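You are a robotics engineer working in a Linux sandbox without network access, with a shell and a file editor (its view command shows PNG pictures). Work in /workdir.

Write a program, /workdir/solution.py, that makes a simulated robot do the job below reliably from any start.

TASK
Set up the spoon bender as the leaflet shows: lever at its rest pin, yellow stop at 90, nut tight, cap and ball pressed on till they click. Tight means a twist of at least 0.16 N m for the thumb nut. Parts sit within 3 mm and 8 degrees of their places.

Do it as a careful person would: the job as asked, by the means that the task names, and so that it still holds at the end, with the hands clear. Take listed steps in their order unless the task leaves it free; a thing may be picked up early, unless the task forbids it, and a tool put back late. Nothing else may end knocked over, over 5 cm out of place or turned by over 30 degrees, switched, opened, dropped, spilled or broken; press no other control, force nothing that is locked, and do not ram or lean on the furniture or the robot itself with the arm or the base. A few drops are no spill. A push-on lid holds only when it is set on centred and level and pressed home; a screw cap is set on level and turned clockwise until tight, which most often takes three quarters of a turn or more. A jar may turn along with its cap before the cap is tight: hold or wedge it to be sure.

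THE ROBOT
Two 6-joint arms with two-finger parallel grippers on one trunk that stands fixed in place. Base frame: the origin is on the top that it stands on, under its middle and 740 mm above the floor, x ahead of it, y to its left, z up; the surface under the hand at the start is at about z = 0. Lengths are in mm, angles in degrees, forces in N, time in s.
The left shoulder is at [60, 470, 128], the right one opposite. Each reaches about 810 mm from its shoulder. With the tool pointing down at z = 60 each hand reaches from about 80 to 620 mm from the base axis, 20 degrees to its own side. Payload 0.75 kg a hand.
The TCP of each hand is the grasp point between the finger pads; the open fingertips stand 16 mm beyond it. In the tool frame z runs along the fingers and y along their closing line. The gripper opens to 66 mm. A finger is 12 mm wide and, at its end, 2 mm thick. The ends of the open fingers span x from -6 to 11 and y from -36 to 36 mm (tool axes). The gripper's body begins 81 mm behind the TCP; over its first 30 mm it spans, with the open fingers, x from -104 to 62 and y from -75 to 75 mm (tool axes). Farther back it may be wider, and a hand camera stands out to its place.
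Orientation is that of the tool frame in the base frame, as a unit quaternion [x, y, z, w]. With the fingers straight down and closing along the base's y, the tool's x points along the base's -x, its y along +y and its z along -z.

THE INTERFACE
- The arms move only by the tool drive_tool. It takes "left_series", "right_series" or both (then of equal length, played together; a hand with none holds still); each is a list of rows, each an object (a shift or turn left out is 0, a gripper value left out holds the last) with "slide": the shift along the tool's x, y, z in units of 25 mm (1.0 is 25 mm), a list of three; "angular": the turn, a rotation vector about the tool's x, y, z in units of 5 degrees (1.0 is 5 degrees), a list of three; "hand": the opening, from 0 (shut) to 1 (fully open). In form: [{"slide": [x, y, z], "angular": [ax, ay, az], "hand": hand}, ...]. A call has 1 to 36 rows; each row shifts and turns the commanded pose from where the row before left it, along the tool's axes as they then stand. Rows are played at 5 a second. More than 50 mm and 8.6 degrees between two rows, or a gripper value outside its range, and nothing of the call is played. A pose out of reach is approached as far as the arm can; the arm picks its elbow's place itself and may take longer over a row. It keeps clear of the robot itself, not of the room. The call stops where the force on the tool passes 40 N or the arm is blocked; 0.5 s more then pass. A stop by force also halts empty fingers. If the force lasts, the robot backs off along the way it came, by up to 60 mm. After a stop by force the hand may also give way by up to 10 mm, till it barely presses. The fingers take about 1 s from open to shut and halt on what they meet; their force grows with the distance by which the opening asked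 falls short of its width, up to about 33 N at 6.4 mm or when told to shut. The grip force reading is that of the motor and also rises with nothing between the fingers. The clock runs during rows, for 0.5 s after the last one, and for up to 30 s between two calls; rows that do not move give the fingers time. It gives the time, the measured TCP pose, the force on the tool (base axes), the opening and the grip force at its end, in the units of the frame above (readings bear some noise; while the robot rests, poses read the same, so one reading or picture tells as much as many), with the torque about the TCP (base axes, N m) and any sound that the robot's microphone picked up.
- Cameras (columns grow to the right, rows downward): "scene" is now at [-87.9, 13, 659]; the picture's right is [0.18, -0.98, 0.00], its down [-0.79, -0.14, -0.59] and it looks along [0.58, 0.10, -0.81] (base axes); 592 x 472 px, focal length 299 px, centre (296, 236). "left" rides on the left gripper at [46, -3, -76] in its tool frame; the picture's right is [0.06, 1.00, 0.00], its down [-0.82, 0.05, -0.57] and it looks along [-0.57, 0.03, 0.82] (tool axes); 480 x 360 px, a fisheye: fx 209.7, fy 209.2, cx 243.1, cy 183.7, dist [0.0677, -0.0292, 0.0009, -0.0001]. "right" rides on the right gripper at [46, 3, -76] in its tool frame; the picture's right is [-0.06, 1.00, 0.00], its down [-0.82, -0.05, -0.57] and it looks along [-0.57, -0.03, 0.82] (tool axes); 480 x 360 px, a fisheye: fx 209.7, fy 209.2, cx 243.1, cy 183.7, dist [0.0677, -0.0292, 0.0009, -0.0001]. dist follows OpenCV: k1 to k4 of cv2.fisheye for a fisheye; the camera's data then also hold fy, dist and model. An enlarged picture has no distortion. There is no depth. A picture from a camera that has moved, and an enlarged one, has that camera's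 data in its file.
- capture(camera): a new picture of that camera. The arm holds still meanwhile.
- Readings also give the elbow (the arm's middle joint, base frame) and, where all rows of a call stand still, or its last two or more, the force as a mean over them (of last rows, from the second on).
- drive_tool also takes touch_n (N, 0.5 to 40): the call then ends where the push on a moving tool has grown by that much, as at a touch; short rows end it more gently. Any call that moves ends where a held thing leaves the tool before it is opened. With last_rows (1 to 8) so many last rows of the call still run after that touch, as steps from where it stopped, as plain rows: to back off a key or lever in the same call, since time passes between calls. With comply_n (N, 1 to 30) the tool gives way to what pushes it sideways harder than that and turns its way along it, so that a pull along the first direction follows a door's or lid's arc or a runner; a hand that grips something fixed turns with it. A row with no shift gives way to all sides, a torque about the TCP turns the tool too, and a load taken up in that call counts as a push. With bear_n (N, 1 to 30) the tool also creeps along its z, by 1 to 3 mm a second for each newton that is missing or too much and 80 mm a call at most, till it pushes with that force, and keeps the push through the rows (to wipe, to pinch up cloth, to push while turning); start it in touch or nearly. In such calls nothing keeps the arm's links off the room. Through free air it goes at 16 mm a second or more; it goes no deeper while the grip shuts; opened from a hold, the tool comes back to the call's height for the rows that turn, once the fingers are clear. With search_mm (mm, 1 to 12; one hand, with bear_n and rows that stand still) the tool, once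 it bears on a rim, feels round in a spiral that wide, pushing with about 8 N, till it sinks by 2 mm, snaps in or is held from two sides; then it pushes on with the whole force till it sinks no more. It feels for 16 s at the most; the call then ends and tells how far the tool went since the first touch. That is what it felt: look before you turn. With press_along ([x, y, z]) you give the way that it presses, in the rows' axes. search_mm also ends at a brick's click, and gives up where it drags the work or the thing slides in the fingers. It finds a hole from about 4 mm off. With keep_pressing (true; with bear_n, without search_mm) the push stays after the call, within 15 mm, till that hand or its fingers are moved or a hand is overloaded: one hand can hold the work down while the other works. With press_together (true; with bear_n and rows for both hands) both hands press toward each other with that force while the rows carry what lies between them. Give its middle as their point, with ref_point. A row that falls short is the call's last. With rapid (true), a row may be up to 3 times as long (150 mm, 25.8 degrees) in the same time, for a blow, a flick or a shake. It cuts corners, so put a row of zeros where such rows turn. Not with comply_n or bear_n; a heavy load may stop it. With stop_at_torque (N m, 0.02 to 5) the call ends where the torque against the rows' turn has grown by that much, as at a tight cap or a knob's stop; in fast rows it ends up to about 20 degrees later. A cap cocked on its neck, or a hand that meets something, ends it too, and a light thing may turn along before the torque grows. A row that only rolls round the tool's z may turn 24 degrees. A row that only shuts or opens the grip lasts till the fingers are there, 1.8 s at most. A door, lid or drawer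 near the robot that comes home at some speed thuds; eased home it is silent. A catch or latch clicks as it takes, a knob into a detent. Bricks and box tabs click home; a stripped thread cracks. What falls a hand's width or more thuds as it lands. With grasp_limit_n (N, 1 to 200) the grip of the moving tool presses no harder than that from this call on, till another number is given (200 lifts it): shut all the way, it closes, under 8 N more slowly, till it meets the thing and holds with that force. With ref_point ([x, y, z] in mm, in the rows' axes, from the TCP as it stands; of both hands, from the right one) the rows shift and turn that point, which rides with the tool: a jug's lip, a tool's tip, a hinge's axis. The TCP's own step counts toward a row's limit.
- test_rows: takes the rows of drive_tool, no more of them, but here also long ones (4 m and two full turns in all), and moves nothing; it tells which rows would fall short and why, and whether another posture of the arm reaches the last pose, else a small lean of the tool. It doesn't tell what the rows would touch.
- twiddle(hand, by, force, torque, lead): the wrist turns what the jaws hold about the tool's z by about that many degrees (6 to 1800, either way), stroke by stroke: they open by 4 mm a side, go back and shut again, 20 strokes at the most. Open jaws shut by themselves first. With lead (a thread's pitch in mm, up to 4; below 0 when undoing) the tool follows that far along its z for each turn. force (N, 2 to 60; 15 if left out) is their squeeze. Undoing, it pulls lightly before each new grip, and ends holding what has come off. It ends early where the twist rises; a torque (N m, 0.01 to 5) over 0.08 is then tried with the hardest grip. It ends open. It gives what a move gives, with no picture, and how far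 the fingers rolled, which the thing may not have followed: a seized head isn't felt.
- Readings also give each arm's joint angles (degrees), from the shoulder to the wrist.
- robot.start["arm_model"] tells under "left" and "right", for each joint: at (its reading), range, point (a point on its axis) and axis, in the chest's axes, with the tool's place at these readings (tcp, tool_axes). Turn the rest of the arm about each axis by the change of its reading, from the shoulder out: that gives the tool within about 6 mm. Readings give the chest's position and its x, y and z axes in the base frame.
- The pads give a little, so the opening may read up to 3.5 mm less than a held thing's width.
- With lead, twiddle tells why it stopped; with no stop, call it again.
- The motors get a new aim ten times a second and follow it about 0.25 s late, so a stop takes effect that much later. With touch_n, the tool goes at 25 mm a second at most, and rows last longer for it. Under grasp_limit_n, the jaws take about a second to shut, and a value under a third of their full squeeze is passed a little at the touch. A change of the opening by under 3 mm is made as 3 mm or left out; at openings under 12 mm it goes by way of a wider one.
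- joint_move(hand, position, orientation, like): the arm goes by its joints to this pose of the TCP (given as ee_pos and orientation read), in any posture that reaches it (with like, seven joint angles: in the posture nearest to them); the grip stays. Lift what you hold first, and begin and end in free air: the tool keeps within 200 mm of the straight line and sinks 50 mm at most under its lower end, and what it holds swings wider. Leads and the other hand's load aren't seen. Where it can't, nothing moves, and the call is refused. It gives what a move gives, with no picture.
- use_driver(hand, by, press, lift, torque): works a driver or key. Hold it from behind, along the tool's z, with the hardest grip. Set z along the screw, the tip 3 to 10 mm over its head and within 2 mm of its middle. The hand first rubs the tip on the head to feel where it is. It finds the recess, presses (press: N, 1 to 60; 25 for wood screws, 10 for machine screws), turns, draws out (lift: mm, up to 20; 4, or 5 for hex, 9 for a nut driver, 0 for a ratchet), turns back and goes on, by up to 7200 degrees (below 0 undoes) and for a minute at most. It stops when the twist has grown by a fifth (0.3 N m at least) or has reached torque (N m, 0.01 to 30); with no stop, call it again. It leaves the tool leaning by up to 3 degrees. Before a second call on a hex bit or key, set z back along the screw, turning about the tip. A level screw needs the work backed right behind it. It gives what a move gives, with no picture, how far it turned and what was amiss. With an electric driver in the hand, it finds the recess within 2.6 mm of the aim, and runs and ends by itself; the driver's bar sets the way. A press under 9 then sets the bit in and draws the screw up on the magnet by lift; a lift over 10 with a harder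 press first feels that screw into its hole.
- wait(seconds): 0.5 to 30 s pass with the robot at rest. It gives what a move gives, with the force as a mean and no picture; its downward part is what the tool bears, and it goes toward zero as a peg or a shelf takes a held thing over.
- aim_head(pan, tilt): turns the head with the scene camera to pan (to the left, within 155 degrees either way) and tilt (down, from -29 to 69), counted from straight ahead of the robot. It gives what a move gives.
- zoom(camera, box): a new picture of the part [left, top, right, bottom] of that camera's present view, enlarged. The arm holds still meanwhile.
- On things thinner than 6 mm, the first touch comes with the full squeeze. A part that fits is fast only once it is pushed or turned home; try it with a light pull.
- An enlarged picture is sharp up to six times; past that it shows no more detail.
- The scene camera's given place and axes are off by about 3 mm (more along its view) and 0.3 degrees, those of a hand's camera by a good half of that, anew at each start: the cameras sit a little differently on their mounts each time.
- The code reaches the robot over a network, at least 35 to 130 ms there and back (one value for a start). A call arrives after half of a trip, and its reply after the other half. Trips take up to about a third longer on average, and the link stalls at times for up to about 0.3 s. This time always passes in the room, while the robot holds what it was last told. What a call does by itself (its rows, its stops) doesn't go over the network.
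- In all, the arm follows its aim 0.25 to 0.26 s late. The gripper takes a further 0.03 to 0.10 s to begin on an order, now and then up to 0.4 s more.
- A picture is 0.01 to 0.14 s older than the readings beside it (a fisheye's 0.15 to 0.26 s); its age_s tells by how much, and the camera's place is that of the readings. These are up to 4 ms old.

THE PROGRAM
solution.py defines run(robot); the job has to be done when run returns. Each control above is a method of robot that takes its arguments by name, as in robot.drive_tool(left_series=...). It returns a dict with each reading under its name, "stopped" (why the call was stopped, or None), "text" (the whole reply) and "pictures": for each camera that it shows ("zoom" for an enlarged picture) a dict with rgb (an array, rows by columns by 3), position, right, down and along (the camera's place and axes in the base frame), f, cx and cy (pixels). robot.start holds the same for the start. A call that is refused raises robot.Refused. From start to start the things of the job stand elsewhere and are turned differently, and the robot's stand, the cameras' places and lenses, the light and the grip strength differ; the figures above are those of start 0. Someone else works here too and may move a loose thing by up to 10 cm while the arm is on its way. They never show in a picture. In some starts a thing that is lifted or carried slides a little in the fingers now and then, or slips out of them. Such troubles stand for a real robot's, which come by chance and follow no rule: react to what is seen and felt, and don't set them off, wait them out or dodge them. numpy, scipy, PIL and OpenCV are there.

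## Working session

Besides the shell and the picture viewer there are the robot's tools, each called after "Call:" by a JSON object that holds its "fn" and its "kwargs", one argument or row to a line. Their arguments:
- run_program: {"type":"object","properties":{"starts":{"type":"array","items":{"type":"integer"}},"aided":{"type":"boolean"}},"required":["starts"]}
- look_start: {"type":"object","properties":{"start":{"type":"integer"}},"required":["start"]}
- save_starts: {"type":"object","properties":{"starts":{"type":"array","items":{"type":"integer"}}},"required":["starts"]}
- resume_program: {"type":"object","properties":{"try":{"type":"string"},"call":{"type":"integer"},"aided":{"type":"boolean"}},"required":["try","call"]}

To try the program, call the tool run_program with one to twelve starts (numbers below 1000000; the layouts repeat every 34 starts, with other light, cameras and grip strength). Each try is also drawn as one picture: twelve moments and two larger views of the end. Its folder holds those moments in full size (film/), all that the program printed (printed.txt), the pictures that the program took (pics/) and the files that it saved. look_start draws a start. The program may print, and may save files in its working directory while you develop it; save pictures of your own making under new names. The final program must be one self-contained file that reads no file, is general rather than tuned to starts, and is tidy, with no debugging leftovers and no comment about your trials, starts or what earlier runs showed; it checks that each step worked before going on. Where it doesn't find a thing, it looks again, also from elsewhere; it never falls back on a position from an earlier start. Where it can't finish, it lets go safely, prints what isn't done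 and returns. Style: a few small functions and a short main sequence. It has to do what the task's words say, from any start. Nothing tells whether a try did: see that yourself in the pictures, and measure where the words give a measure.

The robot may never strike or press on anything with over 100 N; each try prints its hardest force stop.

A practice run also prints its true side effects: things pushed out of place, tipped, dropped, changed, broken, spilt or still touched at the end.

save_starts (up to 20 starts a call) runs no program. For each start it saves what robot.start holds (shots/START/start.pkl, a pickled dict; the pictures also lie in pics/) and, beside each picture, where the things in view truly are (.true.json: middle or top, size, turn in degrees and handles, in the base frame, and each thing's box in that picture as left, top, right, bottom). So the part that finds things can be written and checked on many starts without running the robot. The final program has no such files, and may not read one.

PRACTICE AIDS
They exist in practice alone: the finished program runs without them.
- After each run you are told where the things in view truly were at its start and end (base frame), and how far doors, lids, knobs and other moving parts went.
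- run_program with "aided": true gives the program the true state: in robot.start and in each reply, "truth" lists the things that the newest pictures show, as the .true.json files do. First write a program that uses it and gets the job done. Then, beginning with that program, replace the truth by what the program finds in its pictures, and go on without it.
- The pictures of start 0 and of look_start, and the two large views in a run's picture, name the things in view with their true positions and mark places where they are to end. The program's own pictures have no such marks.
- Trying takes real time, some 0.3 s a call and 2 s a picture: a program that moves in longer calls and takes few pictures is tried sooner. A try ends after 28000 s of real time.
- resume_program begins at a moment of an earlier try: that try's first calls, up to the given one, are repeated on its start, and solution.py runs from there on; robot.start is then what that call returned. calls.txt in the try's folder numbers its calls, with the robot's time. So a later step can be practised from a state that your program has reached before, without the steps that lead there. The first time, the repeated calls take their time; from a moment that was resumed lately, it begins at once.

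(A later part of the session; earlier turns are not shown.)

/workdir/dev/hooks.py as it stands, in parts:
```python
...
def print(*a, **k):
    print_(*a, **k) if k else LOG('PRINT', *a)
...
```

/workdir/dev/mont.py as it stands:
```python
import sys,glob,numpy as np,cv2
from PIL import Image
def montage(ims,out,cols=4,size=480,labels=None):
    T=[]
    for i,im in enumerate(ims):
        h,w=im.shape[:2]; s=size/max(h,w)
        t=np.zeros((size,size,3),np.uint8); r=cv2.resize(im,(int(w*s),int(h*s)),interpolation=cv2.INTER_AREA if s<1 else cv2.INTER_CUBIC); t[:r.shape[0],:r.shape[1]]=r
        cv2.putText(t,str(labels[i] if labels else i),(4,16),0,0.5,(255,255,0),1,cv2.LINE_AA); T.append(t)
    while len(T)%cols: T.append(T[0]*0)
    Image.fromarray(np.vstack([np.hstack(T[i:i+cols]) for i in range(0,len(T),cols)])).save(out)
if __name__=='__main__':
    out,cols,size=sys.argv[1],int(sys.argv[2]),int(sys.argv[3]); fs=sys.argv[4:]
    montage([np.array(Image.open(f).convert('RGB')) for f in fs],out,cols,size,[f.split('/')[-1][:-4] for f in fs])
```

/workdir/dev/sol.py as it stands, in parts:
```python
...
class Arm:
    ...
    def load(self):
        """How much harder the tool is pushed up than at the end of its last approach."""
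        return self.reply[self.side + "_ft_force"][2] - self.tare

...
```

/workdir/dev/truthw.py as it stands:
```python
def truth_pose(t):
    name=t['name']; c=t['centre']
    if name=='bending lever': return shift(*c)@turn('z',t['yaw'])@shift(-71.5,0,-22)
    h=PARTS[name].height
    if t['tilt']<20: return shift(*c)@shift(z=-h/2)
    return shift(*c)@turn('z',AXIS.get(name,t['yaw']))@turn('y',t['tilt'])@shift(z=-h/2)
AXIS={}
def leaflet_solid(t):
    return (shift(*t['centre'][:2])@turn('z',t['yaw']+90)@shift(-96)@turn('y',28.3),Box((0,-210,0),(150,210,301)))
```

```bash
cd /workdir; cat dev/src/i_job.py; cat dev/hooks.py dev/none.py dev/sum.py
```

```text
# ---------------------------------------------------------------- the job

PITCH, TIGHT = 1.5, 0.3      # the nut's thread; the twist in N m that it is given
AT_REST = -0.3               # the lever's angle at its rest pin


def pull_up(arm):
    """Turns the seated nut slowly with a firm grip; tells whether it got tight."""
    arm.roll(5, 2)
    friction = arm.twist
    arm.jaws(0, grasp_limit_n=200)
    for _ in range(12):
        arm.roll(2.5, 1.3)
        NOTE("  tight %.1f %.1f" % (arm.q[5], arm.aim[5] - arm.q[5]), friction, arm.twist, arm.width)
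        if arm.twist - friction > TIGHT:
            return True
    return False


def tighten(arm):
    """Spins the gripped nut down stroke by stroke and pulls it up; tells whether it got tight."""
    place = arm.tool[:3, 3] + UP
    for _ in range(16):
        before = arm.q[5]
        seated = arm.roll(150 - before, 15, stop_at_torque=0.12)
        NOTE("  stroke %.0f" % (arm.q[5] - before), arm.twist, arm.tool[:3, 3] - place, arm.width)
        place[2] -= PITCH * (arm.q[5] - before) / 360
        arm.relax()
        arm.jaws(42)
        arm.roll(-150 - arm.q[5], 22)
        arm.slide(place - arm.tool[:3, 3])
        if seated and pull_up(arm):
            return True
        arm.jaws(0, grasp_limit_n=12)
        if not arm.holding:
            break
    return False


def press(bench, arm, name):
    """Pushes on a part's top with the shut fingertips, ever harder, until it clicks."""
    tip, top = [PAD_MIDDLE, 0, TIP], carry(bench.poses[name], PARTS[name].height * UP)
    tool = shift(*top - carry(arm.tool, tip)) @ arm.tool
    arm.jaws(0)
    for force in (18, 32, 48, 64):
        arm.approach(shift(z=4) @ tool, tip)
        lower(arm, tool, tip, beyond=6, push=3)
        arm.push(force)
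        NOTE("  press", force, carry(arm.tool, tip) - top, arm.reply["left_ft_force"])
        arm.relax()
        arm.slide(45 * UP, pace=15)
        if arm.clicked:
            break
    arm.jaws(66)


def fit_part(bench, name, plan):
    """Puts a part on, unless it is on already, makes it fast and checks that it sits."""
    arm = plan.arm
    if off_seat(bench, name) < PARTS[name].loose:
        grasp(bench, name, plan)
        arm.slide(-8 * UP)
    else:
        insert(bench, name, plan, take(bench, name, plan))
    tight = name != NUT or tighten(arm)
    let_go(bench, arm, name, bench.seat(name))
    find_on_seat(bench, arm, name)
    if name in (CAP, BALL) and not arm.clicked and off_seat(bench, name) < PARTS[name].loose:
        press(bench, arm, name)
        find_on_seat(bench, arm, name)
    draw_in(arm)
    if off_seat(bench, name) > 4 or not tight or name in (CAP, BALL) and not arm.clicked:
        raise Trouble(f"the {name} is not fast on its seat")


def locate(bench, name, attempt):
    """Finds a part; after failed attempts it is also sought on its seat and from the hands."""
    if attempt:
        bench.poses.pop(name, None)
    plan = attempt % 2 and plan_fitting(bench, name, bench.seat(name))
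    if plan:
        come_down(plan.arm, bench.seat(name) @ plan.hold)
        find_on_seat(bench, plan.arm, name)
        draw_in(plan.arm)
    if name not in bench.poses:
        survey(bench)
        if name not in bench.poses or len(bench.mistakes[name]) > 1:
            scout(bench, name)
    if name not in bench.poses:
        raise Trouble(f"the {name} is not found")


def mount(bench, name, attempt):
    """Brings a part onto its seat, by way of a free spot if it lies badly."""
    locate(bench, name, attempt)
    for _ in range(8):
        direct = plan_fitting(bench, name, bench.poses[name])
        plan = direct or plan_moving(bench, name, bench.poses[name])
        if plan is None:
            break
        if not hover(bench, name, plan):
            draw_in(plan.arm)
        elif direct:
            fit_part(bench, name, plan)
            bench.loose.remove(name)
            return
        else:
            set_down(bench, name, plan, take(bench, name, plan))
    bench.mistakes[name].append(bench.poses[name])
    raise Trouble(f"no hand can get at the {name}")


def swing_lever(bench, arm, angle):
    """Turns the gripped lever round its post."""
    goal = heading(carry(inv(bench.plate), arm.tool[:3, 3])) + angle
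    for _ in range(20):
        point = carry(inv(bench.plate), arm.tool[:3, 3])
        left = np.clip(goal - heading(point), -6, 6)
        if abs(left) < 0.15:
            break
        arm.slide(bench.plate[:3, :3] @ (carry(turn("z", left), point) - point))


def rest_lever(bench):
    """Checks that the lever lies at its rest pin, and leads it there by its far end if not."""
    arm = bench.arms["left"]
    name, height, width = (LEVER, 22, 10) if BALL in bench.loose else (BALL, 43.5, 33)
    hold = min((shift(145, 0, height) @ turn("z", spin) @ DOWN @ shift(-PAD_MIDDLE, 0, 7 - TIP) for spin in (90, 270)),
               key=lambda hold: tightness(bench, arm, bench.poses[LEVER] @ hold, width + SPARE, name))
    arm.jaws(66)
    come_down(arm, bench.poses[LEVER] @ hold)
    for _ in range(4):
        seat = sight_seat(bench, arm, BALL, arm.look(bench.seat(BALL)[:3, 3], 70), strict=True)
        error = lever_angle(bench) - AT_REST
        if abs(error) < 0.5:
            return draw_in(arm)
        tool = seat @ inv(PARTS[BALL].seat) @ hold
        arm.jaws(width + SPARE)
        arm.approach(shift(z=26) @ tool)
        lower(arm, tool, [0, 0, 0])
        arm.jaws(0, grasp_limit_n=15)
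        swing_lever(bench, arm, -error)
        let_go(bench, arm, LEVER, bench.poses[LEVER] @ turn("z", -error))
    raise Trouble("the lever is not at its rest pin")


def back_off(bench):
    """Leaves both hands empty and parked; what one still holds is set down on a free spot."""
    for arm in bench.arms.values():
        draw_in(arm)
        if arm.holding:
            tool = facing(arm.side, free_spot(bench, None) + (TIP + 2) * UP)
            come_down(arm, shift(z=35) @ tool)
            arm.approach(shift(z=60) @ tool)
            lower(arm, tool, [0, 0, 0], push=5)
            arm.jaws(arm.width + SPARE)
            draw_in(arm)
        park(arm)


def persist(bench, step, attempts):
    """Runs a step, which is told the number of the attempt, until it works; tells whether it did."""
    for attempt in range(attempts):
        try:
            if attempt:
                back_off(bench)
            step(attempt)
            return True
        except (Trouble, bench.robot.Refused) as trouble:
            print(trouble)
    return False


def assemble(bench):
    """Does the leaflet's steps in their order; gives what is not done."""
    if not persist(bench, lambda _: calibrate(bench), 3):
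        return list(PARTS)
    find_furniture(bench)
    rested = True
    for name in PARTS:
        if not persist(bench, lambda attempt: mount(bench, name, attempt), 10):
            break
        if name in (LEVER, NUT, BALL) or not bench.loose:
            rested = persist(bench, lambda _: rest_lever(bench), 3)
    return bench.loose + ["lever at its rest pin"] * (not rested)


def run(robot):
    bench = Bench(robot)
    undone = assemble(bench)
    persist(bench, lambda _: back_off(bench), 3)
    print("Not done: " + ", ".join(undone) if undone else "The spoon bender is set up.")

import pickle, time, traceback
np.set_printoptions(suppress=True, linewidth=200, precision=2)
np.random.seed(0)
_log = open('log.txt', 'w')
def LOG(*a):
    print(*a, file=_log); _log.flush()
NOTE = LOG
_vi = View.__init__; _count = [0]; _last = {}
def _vinit(self, picture, *a):
    _vi(self, picture, *a); self.picture = picture; _count[0] += 1; self.k = _count[0]
View.__init__ = _vinit
_refine = refine; _fits = []
def refine(views, shape, *a, **k):
    f = _refine(views, shape, *a, **k); _fits.append((views, shape, f)); del _fits[:-80]; return f
def SHOW(tag, pose):
    for views, shape, f in _fits[::-1]:
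        if np.allclose(f.pose, pose):
            for v in views:
                im = np.clip(v.picture['rgb'], 0, 255).astype(np.uint8).copy()
                for p in v.outline(shape, pose)[1]:
                    if abs(p).max() < 3000: cv2.circle(im, tuple(int(c) for c in np.round(p * 16)), 16, (255, 0, 255), -1, cv2.LINE_AA, 4)
                cv2.imwrite('v%03d_%s.jpg' % (v.k, tag.replace(' ', '_')), im[..., ::-1])
                pickle.dump(dict(picture=v.picture, pose=v.pose, fit=pose), open('v%03d.pkl' % v.k, 'wb'))
            return 'v%d sup %.2f' % (views[0].k, f.support)
    return '?'
def wrap(fn):
    def deco(g):
        old = globals()[fn]; globals()[fn] = lambda *a, **k: g(old, *a, **k)
    return deco
@wrap('best_fit')
def _(old, view, name, guesses, rise, *a):
    f = old(view, name, guesses, rise, *a)
    if rise > 1 and f.pose is not None: LOG('  close', SHOW('close_' + name, f.pose))
    return f
@wrap('look_closely')
def _(old, bench, arm, name):
    g = bench.poses[name]; r = old(bench, arm, name); LOG('  moved', bench.poses[name][:3, 3] - g[:3, 3], step_between(g, bench.poses[name])[3:], '' if r else 'REPLAN'); return r
@wrap('held_pose')
def _(old, arm, name, guess):
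    try: h = old(arm, name, guess)
    except Trouble:
        if _fits: LOG('  held?', SHOW('lost_' + name, _fits[-1][2].pose), arm.width)
        raise
    LOG('  held', SHOW('held_' + name, arm.tool @ h), h[:3, 3], step_between(guess, h), 'w', arm.width); return h
@wrap('survey')
def _(old, bench):
    old(bench); names = bench.loose; LOG('survey', {k.split()[-1] if k != 'angle stop' else 'angle': (*p[:3, 3].round().astype(int).tolist(), round(lean(p[:3, 2]))) for k, p in bench.poses.items() if k in names}, len(bench.clutter))
@wrap('calibrate')
def _(old, b):
    old(b); LOG('cal', b.errors[:12], b.errors[12:24], b.errors[24:], b.plate[:2, 3], heading(b.plate[:2, 0]))
def truths(robot, cam='scene'):
    r = robot.capture(camera=cam)
    return [] if 'truth' not in r else r['truth']['things'] if isinstance(r['truth'], dict) else r['truth']
print_ = print
def print(*a, **k):
    print_(*a, **k) if k else LOG('PRINT', *a)
@wrap('mount')
def _(old, b, name, attempt):
    LOG('==', name, attempt, 't', b.arms['left'].reply['time_s']); old(b, name, attempt)
@wrap('take')
def _(old, b, name, plan):
    LOG(' take', plan.arm.side, 'w', plan.width, 'slant %.0f' % lean(-plan.hold[:3, 2]), 'tilt %.0f' % lean(-(b.poses[name] @ plan.hold)[:3, 2]), 'to', plan.goal[:3, 3], round(lean(plan.goal[:3, 2]))); return old(b, name, plan)
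class Counting:
    def __init__(self, robot): self._r, self.n, self.start, self.Refused = robot, 0, robot.start, robot.Refused
    def __getattr__(self, k):
        f = getattr(self._r, k)
        def g(**a):
            self.n += 1; r = f(**a)
            extra = {k[:60]: str(v)[:70] for k, v in r.items() if k == 'heard' or any(w in k for w in ('leant', 'out of reach', 'stopped in', 'touch'))}
            if extra: LOG('   #', self.n, extra)
            return r
        return g
def SAVE(b, tag):
    arms = {s: {k: v for k, v in vars(a).items() if k not in ('robot', 'reply')} for s, a in b.arms.items()}
    own = {k: v for k, v in vars(b).items() if k in ('head_error', 'plate', 'first_plate', 'errors', 'poses', 'clutter', 'loose')}
    own['solids'] = [(p, s.low, s.high) for p, s in b.solids[3:]]
    pickle.dump((own, arms), open('state_%d.pkl' % b.robot.n, 'wb')); LOG('state', b.robot.n, tag)
def LOAD(robot, f):
    own, arms = pickle.load(open(f, 'rb')); b = Bench.__new__(Bench); vars(b).update(own); b.robot = robot; b.arms = {}; b.mistakes = {n: [] for n in PARTS}
    b.solids = list(ROBOT_SOLIDS) + [(p, Box(lo, hi)) for p, lo, hi in own['solids']]
    for s, d in arms.items():
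        a = b.arms[s] = Arm.__new__(Arm); vars(a).update(d); a.robot = robot; a.reply = robot.start; a.tare = 0; a.way_up = None
    return b
@wrap('mount')
def _(old, b, name, attempt):
    SAVE(b, name); old(b, name, attempt)
@wrap('run')
def _(old, robot):
    try:
        old(Counting(robot))
        if 'truth' in robot.start: JUDGE(robot)
    except Exception: LOG(traceback.format_exc()[-900:]); print_('FAILED')

def JUDGE(robot):
    robot.capture(camera='scene'); r = robot.zoom(camera='scene', box=[220, 150, 420, 310])
    t = truths(robot); pickle.dump(t, open('truth_end.pkl', 'wb'))
_drives = []
_drive = Arm.drive
def _dr(self, rows, aim, **o):
    r = _drive(self, rows, aim, **o)
    _drives.append(dict(n=getattr(self.robot, 'n', 0), side=self.side, aim=self.aim.copy(), q=self.q.copy(), off=self.offsets.copy(), F=self.reply[self.side + '_ft_force'], T=self.reply[self.side + '_ft_torque'], w=self.width, stop=r, o=o, rows=len(rows), heard=self.reply.get('heard')))
    if len(_drives) % 10 == 0: pickle.dump(_drives, open('drives.pkl', 'wb'))
    return r
Arm.drive = _dr

"""Compact summary of runs: python3 dev/sum.py 022 023 ..."""
import sys,glob,re,pickle,os,numpy as np
def judge(t):
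    d={x['name']:x for x in t}
    try:
        c=lambda n:np.array(d[n]['centre'])
        p=c('forming die'); a=c('angle stop')-p; b=c('tall stop')-p
        v=a-b; yaw=np.arctan2(v[1],v[0])-np.arctan2(61.1+36,-22.2+42)
        R=np.array([[np.cos(yaw),np.sin(yaw),0],[-np.sin(yaw),np.cos(yaw),0],[0,0,1]])
        want={'spacer ring':(0,0,34),'bending lever':(71.5,0,60),'forming die':(0,0,60),'thumb nut':(0,0,84.5),'roller':(37.5,0,60),'push cap':(37.5,0,81),'ball handle':(145,0,73),'angle stop':(-22.2,61.1,35),'tall stop':(-42,-36,43)}
        return ' '.join('%s %.1f'%(n.split()[0][:4],np.linalg.norm(R@(c(n)-p*[1,1,0])-w)) if n in d else n+'?' for n,w in want.items())
    except KeyError as e: return 'missing %s'%e
def short(s):
    s=re.sub(r"[{}']|the commanded.*|stopped in row \d+ \(\w+ hand\):?|heard.: |\(the readings.*|a move was cut short: ","",s)
    for a,b in (('the torque grew by the amount asked','tq'),('the held thing left the tool','DROP'),('tool went since the first touch','went'),('the force on the tool passed its limit at','F'),('it sank and bears again, or is held from two sides','sank'),('the ','')): s=s.replace(a,b)
    return re.sub(r' +',' ',s).strip(' ;:')[:70]
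for a in sys.argv[1:]:
  for r in sorted(glob.glob('/workdir/runs/%s*'%a)):
    print('#####',r.split('/')[-1]); out=''
    L=open(r+'/log.txt').read().split('\n')
    for i,l in enumerate(L):
        s=l.strip()
        if s.startswith('=='): cur=s; out+='\n'+s[3:].replace(' t ',' @').split('.')[0]+':'
        elif s.startswith('take'): m=s.split(); out+=' <%s %s/%s>'%(m[1][0],m[5],m[7])
        elif s.startswith('held v'):
            n=[float(x) for x in re.findall(r'-?\d+\.?\d*',s.split(']')[1])]; sup=float(s.split()[3])
            out+=' h%.0f'%np.linalg.norm(n[:3])+('(%.2f)'%sup if sup<0.6 else '')+('r%.0f'%np.linalg.norm(n[3:6]) if np.linalg.norm(n[3:6])>4 else '')
        elif s.startswith('close') and float(s.split()[-1])<0.6: out+=' c(%s %s)'%(s.split()[1],s.split()[-1])
        elif 'REPLAN' in s: out+=' REPLAN'+s[5:-7].replace('  ',' ')
        elif s.startswith('stuck'): n=[float(x) for x in re.findall(r'-?\d+\.?\d*',s.split(']')[0])]; out+=' S%.1f'%n[2]+('~%.0f'%np.hypot(*n[:2]) if np.hypot(*n[:2])>2 else '')
        elif s.startswith('stroke'): out+='|' if int(s.split()[1])>290 else '|'+s.split()[1]
        elif s.startswith('tight') and not L[i+1].strip().startswith('tight'): m=s.split(); out+=' T(%s,%s,%s)'%(m[1],m[3],m[4])
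        elif s.startswith('press') and not L[i+1].strip().startswith('press') and 'snap' not in L[i+1]: out+=' P'+s[5:].replace('  ',' ')
        elif s.startswith('lever'): m=s.split(); out+=' L%s'%m[1]+('(%s)'%m[-1] if float(m[-1])<0.45 else '')
        elif s.startswith('seat'): n=[float(x) for x in re.findall(r'-?\d+\.?\d*',s)]; out+=' z%.1f'%n[2]+('~%.0f'%np.hypot(*n[:2]) if np.hypot(*n[:2])>1.5 else '')
        elif s.startswith('#'): out+=' #'+short(s[2:])
        elif s.startswith('PRINT'): out+=' !!'+short(s[6:])
        elif s.startswith('survey') and ('ring' not in s or len(re.findall(r"\(",s))<9): out+=' V'+str([m for m in re.findall(r"'(\w+)': (\(.*?\))",s) if m[0] in cur or m[0]=='stop' and 'tall' in cur][-1 if 'tall' in cur else 0:][:1]).replace(' ','').replace("'",'')
        elif s.startswith(('File','Trace')) or 'Error' in s: out+='\n'+s
    print(out.strip())
    if os.path.exists(r+'/truth_end.pkl') and 'Not done' not in out: print('JUDGE',judge(pickle.load(open(r+'/truth_end.pkl','rb'))))
```

```bash
cd /workdir; python3 dev/sum.py 027_start5 027_start13; grep -n -A45 "== forming die 0" runs/027_start5/log.txt | cut -c1-220 | head -70
```

```text
##### 027_start5
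spacer ring 0 @34: <l 0/0> h2 h1 S0.8 z-1.8
bending lever 0 @146: <l 0/0> h2 h1 S-0.9 z0.3 L4.63 L-0.04
forming die 0 @255: c(v33 0.25) c(v33 0.47) REPLAN [-16.71 43.07  0.66] [72.64 0.15 0. ] !!no hand can get at forming die
forming die 1 @277: c(v34 0.25) z6.7 V[(die,(323,-161,18,90))] c(v38 0.24) c(v38 0.52) REPLAN [-17.7  40.87  0.85] [71.24 0.19 0. ] !!no hand can get at forming die
forming die 2 @323: V[(die,(323,-161,18,90))] c(v53 0.00) c(v53 0.07) !!forming die is not where it was seen
forming die 3 @435: c(v54 0.24) z-0.7~2 V[(die,(214,-37,18,92))] <l 0/0> h1 h1 S-0.3 z0.3
thumb nut 0 @673: <l 0/0> h1(0.58) h0 S9.2|117|||||| #387 : tq|231 T(-116.1,0.1,0.48) z-0.0 L-0.07
roller 0 @865: <l 0/0> h1 L-0.01(0.35) L-0.01(0.35) h1 S33.3 #444 left went: [-0.3, -0.2, -33.2], : sank S-0.0 L0.07 z0.6
push cap 0 @915: <r 0/0> h1 h0 <l 0/0> h2 L0.08 h1 S0.9 L0.12 z0.9 #531 snap P 18 [ 0.07 0.64 -1.01] [-0.3, -1.8, 20.9] L0.17 z-0.2
ball handle 0 @1031: <r 50/33> h1 h1 <l 0/0> h2 L0.04 h2 S0.9 L0.04 z0.3 #624 snap P 18 [0.29 0.03 0.1 ] [-3.4, 4.0, 19.3] L0.06 z-0.9 L0.26 L-0.73
angle stop 0 @1213: <r 0/0> h2 h0 <l 0/0> h1 h1 S1.1 z1.4
tall stop 0 @1322: <r 0/0> h2 h0 <l 0/0> h1 h1 S-0.3 z0.4 L-0.71 !!The spoon bender is set up.
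JUDGE spac 0.0 bend 1.0 form 0.0 thum 0.5 roll 1.0 push 0.5 ball 1.7 angl 0.2 tall 0.1
##### 027_start13
spacer ring 0 @33: <l 0/0> h1 h1 S0.4 z-1.6
bending lever 0 @142: <l 5/5> h1 h0 S31.6 #121 left went: [-0.9, 1.1, -32.2], : sank S-2.7 z0.2 L4.21 L0.08
forming die 0 @253: <l 0/0> h3 h0 S0.3 z0.1
thumb nut 0 @312: <l 0/0> h2 h3 S9.2|117|||||| #279 : tq|233 T(-121.8,0.08,0.39) z0.4 L0.02
roller 0 @506: !!no hand can get at roller
roller 1 @532: L-0.05 c(v49 0.34) z13.9~2 V[(roller,(371,136,30,0))] c(v53 0.38) c(v53 0.32) !!roller is not where it was seen
roller 2 @568: V[(roller,(207,-1,0,0))] <l 0/0> h3 L0.04 h1 S32.7 #390 left went: [-0.1, 0.5, -32.9], : sank S-0.4 L0.09 z0.9
push cap 0 @707: <r 0/0> h1 h0 <l 0/0> h1 L0.07 h3 S0.1 L0.18 z1.3 #479 snap P 18 [ 1.36 -0.07 -1.53] [-0.1, 0.0, 21.4] L0.12 z0.8
ball handle 0 @826: <l 90/23> h1 h3 <r 45/36> h2 h1 <l 0/0> h2 L-0.03 h2 S1.3 L0.08 z0.8 #603 snap P 18 [ 0.95 0.32 -0.72] [0.3, -0.5, 19.9] L0.16 z-0.8 L0.38 L-0.01
angle stop 0 @1097: <r 0/0> h2 h1 <l 0/0> h2 h1 S15.3 #717 left went: [-0.5, 0.8, -15.0], : sank S0.1 z2.7
tall stop 0 @1210: REPLAN [-1.47 4.73 57.98] [-136.66 -117.14  -0. ] c(v117 0.36) REPLAN [ 0.75  1.08 -61.26] [158.11 -85.99  0. ] <r 25/25> h2 h0 <l 0/0> h2 h4 S14.5 #804 left went: [-0.5, 0.2, -15.0], : sank S-0.4 z0.7 L0.04 !!The spoon bender is set up.
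JUDGE spac 0.0 bend 0.5 form 0.0 thum 0.5 roll 0.5 push 0.5 ball 0.3 angl 0.2 tall 0.1
30:== forming die 0 t 255.8
31-  close v33 sup 0.25
32-  close v33 sup 0.47
33-  moved [-16.71  43.07   0.66] [72.64  0.15  0.  ] REPLAN
34-PRINT no hand can get at the forming die
35-state 173 forming die
36-== forming die 1 t 277.8
37-  close v34 sup 0.25
38-  seat [ 0.08  0.17  6.74 -0.   -0.01  0.  ]
39-survey {'handle': (623, -175, 11, 80), 'cap': (170, -130, 0, 0), 'angle': (394, -157, -1, 0), 'nut': (322, 311, 0, 0), 'roller': (112, 101, 0, 0), 'die': (323, -161, 18, 90), 'stop': (317, -146, -1, 0)} 15279
40-  close v38 sup 0.24
41-  close v38 sup 0.52
42-  moved [-17.7   40.87   0.85] [71.24  0.19  0.  ] REPLAN
43-PRINT no hand can get at the forming die
44-state 190 forming die
45-== forming die 2 t 323.3
46-survey {'handle': (623, -175, 11, 80), 'cap': (170, -130, 0, 0), 'angle': (394, -157, -1, 0), 'nut': (322, 311, 0, 0), 'roller': (112, 101, 0, 0), 'die': (323, -161, 18, 90), 'stop': (317, -146, -1, 0)} 15285
47-  close v53 sup 0.00
48-  close v53 sup 0.07
49-PRINT the forming die is not where it was seen
50-state 232 forming die
51-== forming die 3 t 435.8
52-  close v54 sup 0.24
53-  seat [ 1.5   0.32 -0.69 -0.   -0.01 -0.  ]
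54-survey {'handle': (623, -175, 11, 80), 'cap': (170, -130, 0, 0), 'angle': (394, -157, -1, 0), 'nut': (322, 311, 0, 0), 'roller': (112, 101, 0, 0), 'die': (214, -37, 18, 92), 'stop': (317, -146, -1, 0)} 15277
55-  close v70 sup 0.65
56-  close v70 sup 0.64
57-  moved [-1.49  0.25 -0.26] [ 0.02 -0.02 -0.  ] 
58- take left w 36 slant 0 tilt 0 to [268.84 126.97  48.  ] 0
59-  held v71 sup 0.61 [ 1.1   0.75 20.47] [-0.38 -1.14  0.89 -0.18 -1.33  0.  ] w 35.4
60-  held v74 sup 0.78 [ 1.65  0.04 20.56] [ 0.54  0.71 -0.1   0.04  0.31 -0.  ] w 35.4
61-  entry [ 0.29 -0.05 39.73] [-0.22 -0.11  0.05]
62-  stuck [-0.13  0.35 -0.32] [-3.0, 2.2, 9.1] 35.4
63-  close v75 sup 0.86
64-  seat [ 0.14  0.13  0.27 -0.02 -0.07 -0.  ]
65-state 321 thumb nut
66-== thumb nut 0 t 673.2
67-  close v77 sup 0.65
68-  close v77 sup 0.65
69-  moved [ 2.7  -1.15 -0.78] [0. 0. 0.] 
70- take left w 30.5 slant 0 tilt 0 to [268.84 126.97  72.5 ] 0
71-  held v78 sup 0.58 [-0.95  0.29 29.57] [ 0.19 -0.82  0.75 -0.02  0.09  0.  ] w 30.3
72-  held v81 sup 0.61 [-1.01  0.52 29.62] [ 0.23 -0.06 -0.05  0.72  0.58  0.  ] w 30.3
73-  entry [ 0.5  -0.07 14.87] [ 0.78  0.93 -0.05]
74-  stuck [ 0.41 -0.56  9.25] [0.3, -1.4, 7.1] 30.3
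75-  stroke 117 0.11 [ 0.21 -0.12 -1.71] 30.3
```

```bash
cd /workdir; grep -n -A32 "== roller 0" runs/027_start13/log.txt | cut -c1-220 | head -60; cat dev/plantest.py; ls runs/027_start13 | head -30
```

```text
76:== roller 0 t 506.9
77-PRINT no hand can get at the roller
78-state 306 roller
79-== roller 1 t 532.1
80-  lever -0.05 v50 sup 0.96
81-  close v49 sup 0.34
82-  seat [-1.56  0.82 13.94  0.   -0.    0.  ]
83-survey {'handle': (389, 65, 11, 81), 'cap': (332, -169, 0, 0), 'angle': (277, -156, -1, 0), 'roller': (371, 136, 30, 0), 'stop': (514, -184, -1, 0)} 13051
84-  close v53 sup 0.38
85-  close v53 sup 0.32
86-PRINT the roller is not where it was seen
87-state 323 roller
88-== roller 2 t 568.9
89-survey {'handle': (389, 65, 11, 81), 'cap': (332, -169, 0, 0), 'angle': (277, -156, -1, 0), 'roller': (207, -1, 0, 0), 'stop': (514, -184, -1, 0)} 13128
90-  close v68 sup 0.83
91-  close v68 sup 0.83
92-  moved [0.97 2.87 0.69] [-0.03  0.04  0.  ] 
93- take left w 26 slant 0 tilt 0 to [275.53  94.4   47.98] 0
94-  held v69 sup 0.92 [ 2.07  0.07 20.32] [ 1.23  0.12  2.31 -0.29 -0.23 -0.  ] w 24.2
95-  lever 0.04 v71 sup 0.94
96-  held v72 sup 0.75 [ 1.55  0.78 20.42] [ 0.51  0.71 -0.09 -0.01  0.21  0.  ] w 24.2
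97-  entry [ 0.77  0.46 37.92] [-0.01 -0.12  0.1 ]
98-  stuck [ 0.9   0.9  32.73] [-0.6, 1.4, 12.4] 24.2
99-   # 390 {'the left tool went since the first touch': '[-0.1, 0.5, -32.9]', 'stopped in row 2 (left hand)': 'it sank and bears again, or is held from two sides; the commanded pose'}
100-  stuck [ 1.43  0.6  -0.38] [-2.6, 5.2, 11.5] 24.2
101-  lever 0.09 v74 sup 0.92
102-  close v73 sup 0.85
103-  seat [ 0.15  0.4   0.95 -0.   -0.01  0.  ]
104-state 399 push cap
105-== push cap 0 t 707.6
106-  close v75 sup 0.84
107-  close v75 sup 0.84
108-  moved [ 1.74  3.59 -3.  ] [-0.01 -0.02 -0.  ] 
import sys,time,pickle,glob
src=open('/workdir/dev/sol.py').read(); NOTE=lambda *a:None
exec(src)
def LOAD(f):
    own, arms = pickle.load(open(f, 'rb')); b = Bench.__new__(Bench); vars(b).update(own); b.arms = {}; b.mistakes={n:[] for n in PARTS}
    b.solids = list(ROBOT_SOLIDS) + [(p, Box(lo, hi)) for p, lo, hi in own['solids']]
    for s, d in arms.items():
        a = b.arms[s] = Arm.__new__(Arm); vars(a).update(d)
    return b
if __name__=='__main__':
  b=LOAD(sys.argv[1]); name=sys.argv[2]; tilt=float(sys.argv[3])
  b.poses.pop(name,None); print('spot',free_spot(b,name))
  for xy in eval(sys.argv[4]):
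    out=[]
    for yaw in range(0,360,90):
        b.poses[name]=shift(*xy)@resting(name,tilt,yaw); t=time.time(); s=''
        try:
            for k in range(5):
                p=plan_fitting(b,name,b.poses[name])
                if p: s+='F'; break
                p=plan_moving(b,name,b.poses[name])
                if not p: raise Trouble()
                s+='%s%d>%d,'%(p.arm.side[0],lean(-p.hold[:3,2])+.5,lean(p.goal[:3,2])+.5); b.poses[name]=p.goal
        except Trouble: s+='X'
        out.append(s+'(%ds)'%(time.time()-t))
    print(xy,*out)
calls.txt
drives.pkl
film
film.png
log.txt
pics
printed.txt
solution.py
state_165.pkl
state_213.pkl
state_29.pkl
state_305.pkl
state_306.pkl
state_323.pkl
state_399.pkl
state_485.pkl
state_650.pkl
state_725.pkl
state_86.pkl
truth_end.pkl
v015.pkl
v015_close_spacer_ring.jpg
v016.pkl
v016_held_spacer_ring.jpg
v019.pkl
v019_held_spacer_ring.jpg
v020.pkl
v020_close_spacer_ring.jpg
v022.pkl
v022_close_bending_lever.jpg
```

```bash
cd /workdir; ls runs/027_start5/pics | grep -v json | head -100 | tr '\n' ' '; echo; ls runs/027_start5/*.jpg | xargs -n1 basename | tr '\n' ' '; echo; grep -n "" runs/027_start5/calls.txt | sed -n '160,176p' | cut -c1-160; cat runs/027_start5/printed.txt | head -40 | cut -c1-300
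```

```text
000_left.png 000_right.png 000_scene.png 005_scene.png 006_zoom.png 008_zoom.png 012_zoom.png 014_zoom.png 017_zoom.png 019_zoom.png 022_zoom.png 026_zoom.png 030_zoom.png 032_zoom.png 035_zoom.png 037_scene.png 038_zoom.png 039_zoom.png 040_zoom.png 041_zoom.png 042_zoom.png 043_zoom.png 048_zoom.png 064_zoom.png 068_zoom.png 069_zoom.png 070_zoom.png 100_zoom.png 101_zoom.png 107_zoom.png 123_zoom.png 128_zoom.png 129_zoom.png 130_zoom.png 155_zoom.png 156_zoom.png 164_zoom.png 165_zoom.png 191_zoom.png 192_zoom.png 198_zoom.png 203_zoom.png 204_zoom.png 207_scene.png 208_zoom.png 209_zoom.png 210_zoom.png 211_zoom.png 212_zoom.png 213_zoom.png 217_zoom.png 221_scene.png 222_zoom.png 223_zoom.png 224_zoom.png 225_zoom.png 226_zoom.png 227_zoom.png 228_scene.png 229_zoom.png 230_zoom.png 231_zoom.png 232_zoom.png 233_zoom.png 234_zoom.png 236_zoom.png 238_zoom.png 240_zoom.png 243_zoom.png 245_zoom.png 247_zoom.png 250_zoom.png 253_zoom.png 255_zoom.png 257_zoom.png 263_zoom.png 267_zoom.png 268_zoom.png 272_scene.png 273_zoom.png 274_zoom.png 275_zoom.png 276_zoom.png 277_zoom.png 278_zoom.png 279_scene.png 280_zoom.png 281_zoom.png 282_zoom.png 283_zoom.png 284_zoom.png 285_zoom.png 287_zoom.png 289_zoom.png 291_zoom.png 293_zoom.png 296_zoom.png 298_zoom.png 301_zoom.png 303_zoom.png 
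v015_close_spacer_ring.jpg v016_held_spacer_ring.jpg v019_held_spacer_ring.jpg v020_close_spacer_ring.jpg v022_close_bending_lever.jpg v023_held_bending_lever.jpg v026_held_bending_lever.jpg v027_close_bending_lever.jpg v029_lever.jpg v030_lever.jpg v031_lever.jpg v032_lever.jpg v033_close_forming_die.jpg v034_close_forming_die.jpg v038_close_forming_die.jpg v053_close_forming_die.jpg v054_close_forming_die.jpg v070_close_forming_die.jpg v071_held_forming_die.jpg v074_held_forming_die.jpg v075_close_forming_die.jpg v077_close_thumb_nut.jpg v078_held_thumb_nut.jpg v081_held_thumb_nut.jpg v082_close_thumb_nut.jpg v084_lever.jpg v085_lever.jpg v086_close_roller.jpg v087_held_roller.jpg v088_lever.jpg v089_lever.jpg v090_held_roller.jpg v091_close_roller.jpg v091_lever.jpg v092_lever.jpg v093_close_push_cap.jpg v094_held_push_cap.jpg v095_held_push_cap.jpg v096_close_push_cap.jpg v097_held_push_cap.jpg v098_lever.jpg v099_lever.jpg v100_held_push_cap.jpg v101_close_push_cap.jpg v101_lever.jpg v102_lever.jpg v103_close_push_cap.jpg v103_lever.jpg v104_lever.jpg v105_close_ball_handle.jpg v106_held_ball_handle.jpg v107_held_ball_handle.jpg v108_close_ball_handle.jpg v109_held_ball_handle.jpg v110_lever.jpg v111_lever.jpg v112_held_ball_handle.jpg v113_close_ball_handle.jpg v113_lever.jpg v114_lever.jpg v115_close_ball_handle.jpg v115_lever.jpg v116_lever.jpg v117_lever.jpg v118_lever.jpg v119_lever.jpg v120_lever.jpg v121_close_angle_stop.jpg v122_held_angle_stop.jpg v123_held_angle_stop.jpg v124_close_angle_stop.jpg v125_held_angle_stop.jpg v128_held_angle_stop.jpg v129_close_angle_stop.jpg v131_close_tall_stop.jpg v132_held_tall_stop.jpg v133_held_tall_stop.jpg v134_close_tall_stop.jpg v135_held_tall_stop.jpg v138_held_tall_stop.jpg v139_close_tall_stop.jpg v141_lever.jpg v142_lever.jpg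 
160:160 246.5 s drive_tool
161:161 247.6 s drive_tool
162:162 248.6 s drive_tool
163:163 250.7 s drive_tool
164:164 252.5 s drive_tool
165:165 252.7 s zoom
166:166 252.8 s zoom
167:167 255.8 s drive_tool
168:168 277.8 s drive_tool
169:169 278.8 s drive_tool
170:170 283.5 s drive_tool
171:171 283.6 s zoom
172:172 287.1 s drive_tool
173:173 312.6 s drive_tool
174:174 317.6 s drive_tool
175:175 317.8 s zoom
176:176 317.9 s zoom
```

```bash
cd /workdir; shopt -s nullglob; R=runs/027_start5; python3 dev/mont.py view/m.png 3 520 $R/pics/037_scene.png $R/v033_close_forming_die.jpg $R/pics/207_scene.png $R/v038_close_forming_die.jpg $R/v070_close_forming_die.jpg $R/pics/272_scene.png
```

```text
(no output)
```

View /workdir/view/m.png

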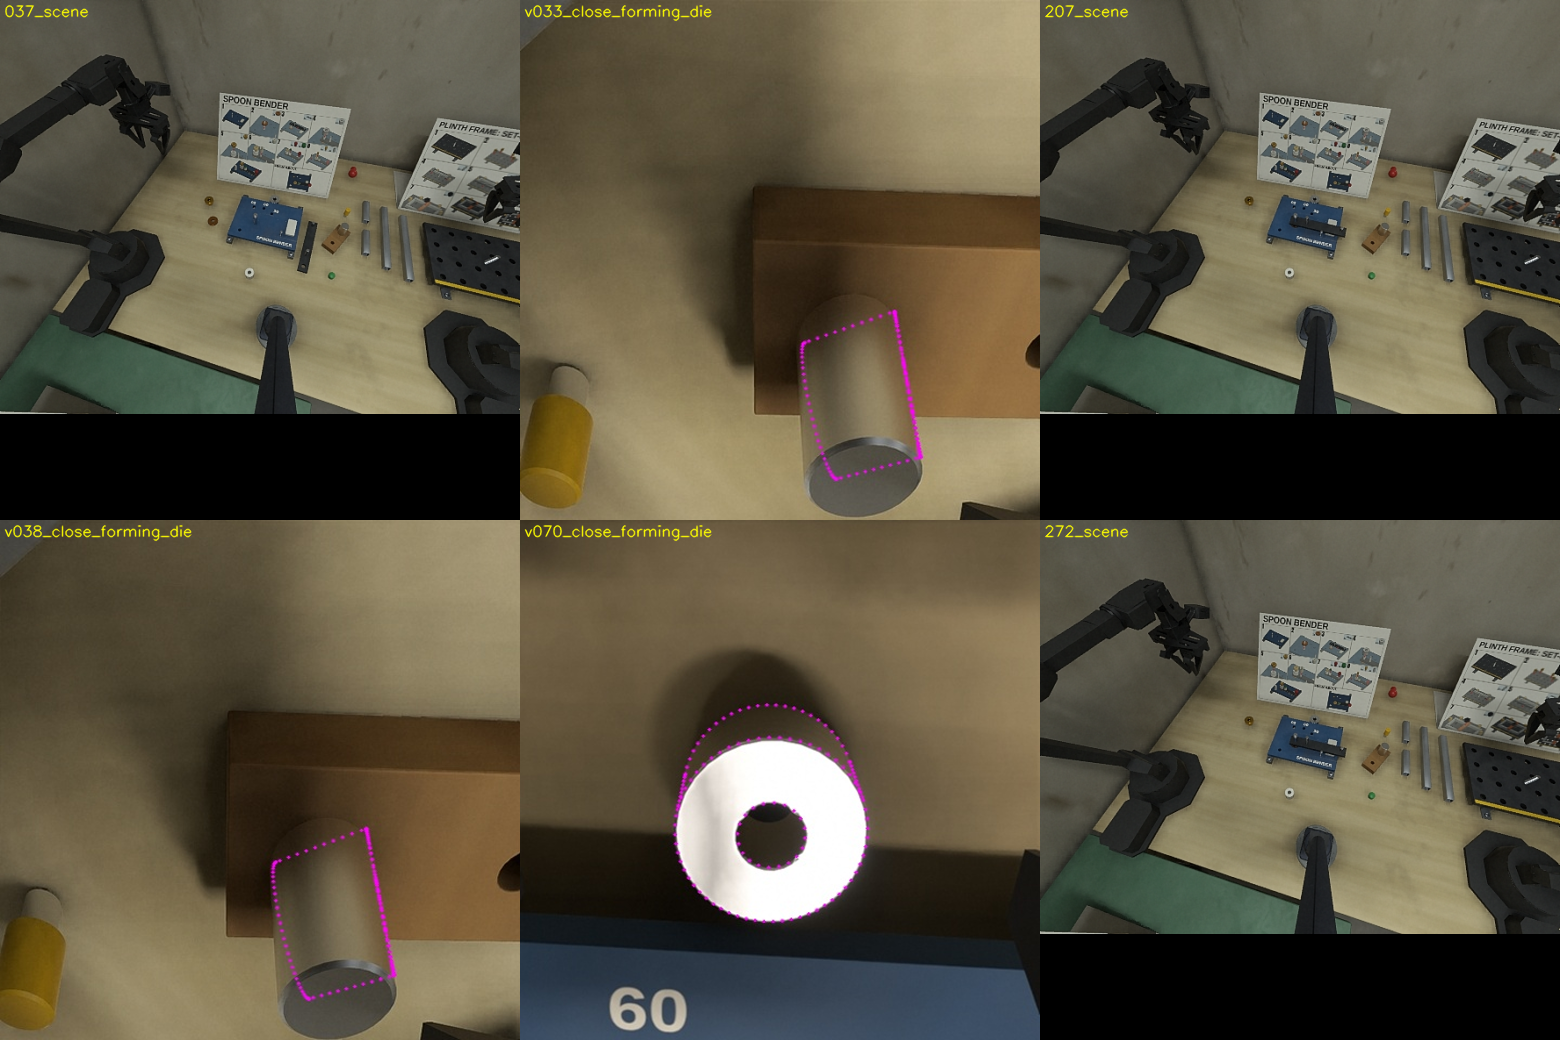

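```bash
cd /workdir; ls shots | tr '\n' ' '; ls shots/13 shots/13/pics; python3 - <<'E'
import json,glob
for s in (5,13):
    f=glob.glob(f'shots/{s}/**/*scene*.true.json',recursive=True)[0]
    t=json.load(open(f)); t=t['things'] if isinstance(t,dict) else t
    print(s,[(x['name'],[round(v) for v in x.get('centre',x.get('top'))]) for x in t][:16])
E
grep survey runs/027_start13/log.txt runs/027_start5/log.txt | cut -c1-330; cat dev/findtest.py dev/closetest.py dev/surv.py
```

```text
0 1 10 11 12 13 14 15 16 17 18 19 2 3 4 5 6 7 8 9 shots/13:
pics
start.pkl

shots/13/pics:
000_left.json
000_left.png
000_left.true.json
000_right.json
000_right.png
000_right.true.json
000_scene.json
000_scene.png
000_scene.true.json
5 [('spacer ring', [261, 275, 4]), ('bending lever', [254, -47, 22]), ('forming die', [392, 93, 12]), ('roller', [118, 104, 12]), ('tall stop', [320, -142, 33]), ('angle stop', [399, -154, 21]), ('thumb nut', [328, 314, 12]), ('push cap', [176, -126, 8]), ('ball handle', [605, -170, 15]), ('short stop rack', [298, -130, 10]), ('short tube', [310, -220, 10]), ('leaflet', [545, 125, 133]), ('short tube', [430, -220, 10]), ('long tube', [350, -280, 10]), ('long tube', [330, -340, 10])]
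13 [('spacer ring', [332, 277, 4]), ('bending lever', [216, -94, 22]), ('forming die', [328, 411, 12]), ('roller', [393, 138, 12]), ('tall stop', [508, -188, 29]), ('angle stop', [273, -158, 21]), ('thumb nut', [431, 352, 12]), ('push cap', [327, -171, 8]), ('ball handle', [393, 38, 15]), ('short stop rack', [410, -140, 10]), ('short tube', [310, -220, 10]), ('leaflet', [562, 59, 133]), ('short tube', [430, -220, 10]), ('long tube', [350, -280, 10]), ('long tube', [330, -340, 10])]
runs/027_start13/log.txt:survey {'handle': (390, 65, 11, 81), 'cap': (332, -169, 0, 0), 'angle': (277, -156, -1, 0), 'nut': (428, 355, 0, 0), 'ring': (330, 279, 0, 0), 'lever': (147, -96, 0, 0), 'roller': (210, 12, 13, 90), 'die': (324, 414, 0, 0), 'stop': (514, -184, -1, 0)} 12802
runs/027_start13/log.txt:survey {'handle': (389, 65, 11, 81), 'cap': (332, -169, 0, 0), 'angle': (277, -156, -1, 0), 'roller': (371, 136, 30, 0), 'stop': (514, -184, -1, 0)} 13051
runs/027_start13/log.txt:survey {'handle': (389, 65, 11, 81), 'cap': (332, -169, 0, 0), 'angle': (277, -156, -1, 0), 'roller': (207, -1, 0, 0), 'stop': (514, -184, -1, 0)} 13128
runs/027_start5/log.txt:survey {'handle': (624, -175, 11, 80), 'cap': (170, -130, 0, 0), 'angle': (394, -157, -1, 0), 'nut': (322, 311, 0, 0), 'ring': (255, 273, 0, 0), 'lever': (177, -46, 0, 0), 'roller': (112, 101, 0, 0), 'die': (323, -161, 18, 90), 'stop': (317, -146, -1, 0)} 14758
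runs/027_start5/log.txt:survey {'handle': (623, -175, 11, 80), 'cap': (170, -130, 0, 0), 'angle': (394, -157, -1, 0), 'nut': (322, 311, 0, 0), 'roller': (112, 101, 0, 0), 'die': (323, -161, 18, 90), 'stop': (317, -146, -1, 0)} 15279
runs/027_start5/log.txt:survey {'handle': (623, -175, 11, 80), 'cap': (170, -130, 0, 0), 'angle': (394, -157, -1, 0), 'nut': (322, 311, 0, 0), 'roller': (112, 101, 0, 0), 'die': (323, -161, 18, 90), 'stop': (317, -146, -1, 0)} 15285
runs/027_start5/log.txt:survey {'handle': (623, -175, 11, 80), 'cap': (170, -130, 0, 0), 'angle': (394, -157, -1, 0), 'nut': (322, 311, 0, 0), 'roller': (112, 101, 0, 0), 'die': (214, -37, 18, 92), 'stop': (317, -146, -1, 0)} 15277
import sys,time; sys.path.insert(0,'/workdir/dev')
from mos import *
import sol
exec(open('/workdir/dev/truthw.py').read())
def fake(n):
    v,w,tr=mosaic_(n)
    b=Bench.__new__(Bench); b.poses={}; b.loose=list(PARTS); b.solids=list(ROBOT_SOLIDS); b.whole=w; b.clutter=np.zeros((0,3))
    red, green, blue = np.moveaxis(w.rgb, 2, 0)
    spots = w.on_level(np.argwhere((blue > 1.5 * red + 4) & (blue > 1.15 * green))[:, ::-1], PLATE_TOP)
    spots = spots[(spots[:, 0] > 80) & (spots[:, 0] < 700)]; spot = spots[norm(spots - np.median(spots, axis=0), axis=1) < 150].mean(0)
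    gs=[shift(*spot) @ turn("z", yaw) @ shift(*-(PLATE.low + PLATE.high) / 2) for yaw in (-120,-90,-60)]
    f=max((refine([v], plate_shape, g, [30, 30, .1, 0.1, 0.1, 30], COARSE) for g in gs),key=lambda f:f.support); b.plate=f.pose
    return b,v,tr
if __name__=='__main__':
  for n in map(int,sys.argv[1:]):
    b,v,tr=fake(n); t0=time.time(); find_furniture(b)
    print('==',n,'walls',b.solids[6][0][1,3],b.solids[5][0][0,3],'leaflets',[(carry(p,[0,0,0])[:2]+96*np.array([-np.sin(np.radians(heading(p[:2,0]))),np.cos(np.radians(heading(p[:2,0])))])).round().tolist()+[round(heading(p[:2,0]))] for p,_ in b.solids[3:5]],'true',[t['centre'][:2]+[t['yaw']] for t in tr if t['name']=='leaflet'])
    out=[]; b.mistakes={n:[] for n in PARTS}
    for name in TINTS:
        t1=time.time(); f=find_part(b,v,name); b.poses[name]=f.pose
        t=[t for t in tr if t['name']==name][0]
        c=carry(f.pose,[71.5,0,22] if name=='bending lever' else [0,0,PARTS[name].height/2])
        e=norm(c-t['centre']); out.append('%s %.2f e%.0f t%.0f%s'%(name.split()[0],f.support,e,time.time()-t1,' !!' if e>10 or abs(lean(f.pose[:3,2])-t['tilt'])>12 else ''))
    print('  ',' | '.join(out))
    draw(v,[(PARTS[k].shape,p) for k,p in b.poses.items()],f'/workdir/view/find{n}.png')
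"""python3 dev/closetest.py RUNGLOB: look_closely on saved close views"""
import sys,re; sys.path.insert(0,'/workdir/dev')
from plantest import *
np.set_printoptions(suppress=True,precision=1,linewidth=200)
class B: pass
for r in sorted(glob.glob('/workdir/runs/'+sys.argv[1])):
    L=open(r+'/log.txt').read().split('\n'); out=[];ts=[]
    for i,l in enumerate(L):
        if l.startswith('=='): name=re.match(r'== (.*) \d+ t',l).group(1)
        if l.strip().startswith('close') and (L[i+1].strip().startswith('moved') or 'not where' in L[i+1]):
            k=int(l.split()[1][1:]); d=pickle.load(open('%s/v%03d.pkl'%(r,k),'rb'))
            v=View(d['picture'],lambda:d['pose'],norm(d['pose'][:3,3]-d['fit'][:3,3]))
            b=B(); b.poses={name:d['fit']}; b.mistakes={name:[]}; a=B(); a.look=lambda *x:v
            t=time.time()
            try:
                ok=look_closely(b,a,name); s=step_between(d['fit'],b.poses[name])
                if abs(s[:3]).max()>1.2 or abs(s[3:]).max()>4 or float(l.split()[-1])<.55: out.append('v%d %s %s %s'%(k,name,l.split()[-1],s))
            except Trouble: out.append('v%d %s %s none'%(k,name,l.split()[-1]))
            ts.append(time.time()-t)
    print(r[-10:],len(ts),'max t %.1f'%max(ts)); print('\n'.join(out))
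"""python3 dev/surv.py RUN STATE SCENE_INDEX name  -> re-run find_part on a saved survey"""
import sys,json; sys.path.insert(0,'/workdir/dev')
from plantest import *
from PIL import Image
def pic(f):
    d=json.load(open(f+'.json')); d['rgb']=np.array(Image.open(f+'.png').convert('RGB')); return d
class Fake:
    def __init__(s,run,n): s.run,s.n=run,n
    def capture(s,camera): return {'pictures':{'scene':pic('%s/pics/%03d_scene'%(s.run,s.n))}}
    def zoom(s,camera,box): s.n+=1; return {'pictures':{'zoom':pic('%s/pics/%03d_zoom'%(s.run,s.n))}}
def surveys(run):
    ns=sorted(int(f.split('/')[-1].split('_')[0]) for f in glob.glob(run+'/pics/*_scene.png'))
    return [n for n in ns if len(glob.glob('%s/pics/%03d_zoom.png'%(run,n+6))) and not any(m in ns for m in range(n+1,n+7)) and all(glob.glob('%s/pics/%03d_zoom.png'%(run,n+k)) for k in range(1,7))]
def state_before(run,n):
    return '%s/state_%d.pkl'%(run,max([k for k in (int(f.split('_')[-1][:-4]) for f in glob.glob(run+'/state_*.pkl')) if k<=n]))
def setup(run,n):
    b=LOAD(state_before(run,n)); b.robot=Fake(run,n); b.poses={k:p for k,p in b.poses.items() if k not in b.loose}; v=mosaic(b); return b,v
def crop(v,pt,half=80,poses=()):
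    im=np.clip(v.rgb,0,255).astype(np.uint8).copy()
    for sh,p in poses:
        for q in v.outline(sh,p)[1]: cv2.circle(im,tuple(int(c) for c in np.round(q*16)),8,(255,0,255),-1,cv2.LINE_AA,4)
    return cv2.resize(cv2.getRectSubPix(im,(2*half,2*half),tuple(map(float,v.pixels(np.array(pt,float))))),(320,320),interpolation=cv2.INTER_CUBIC)
```

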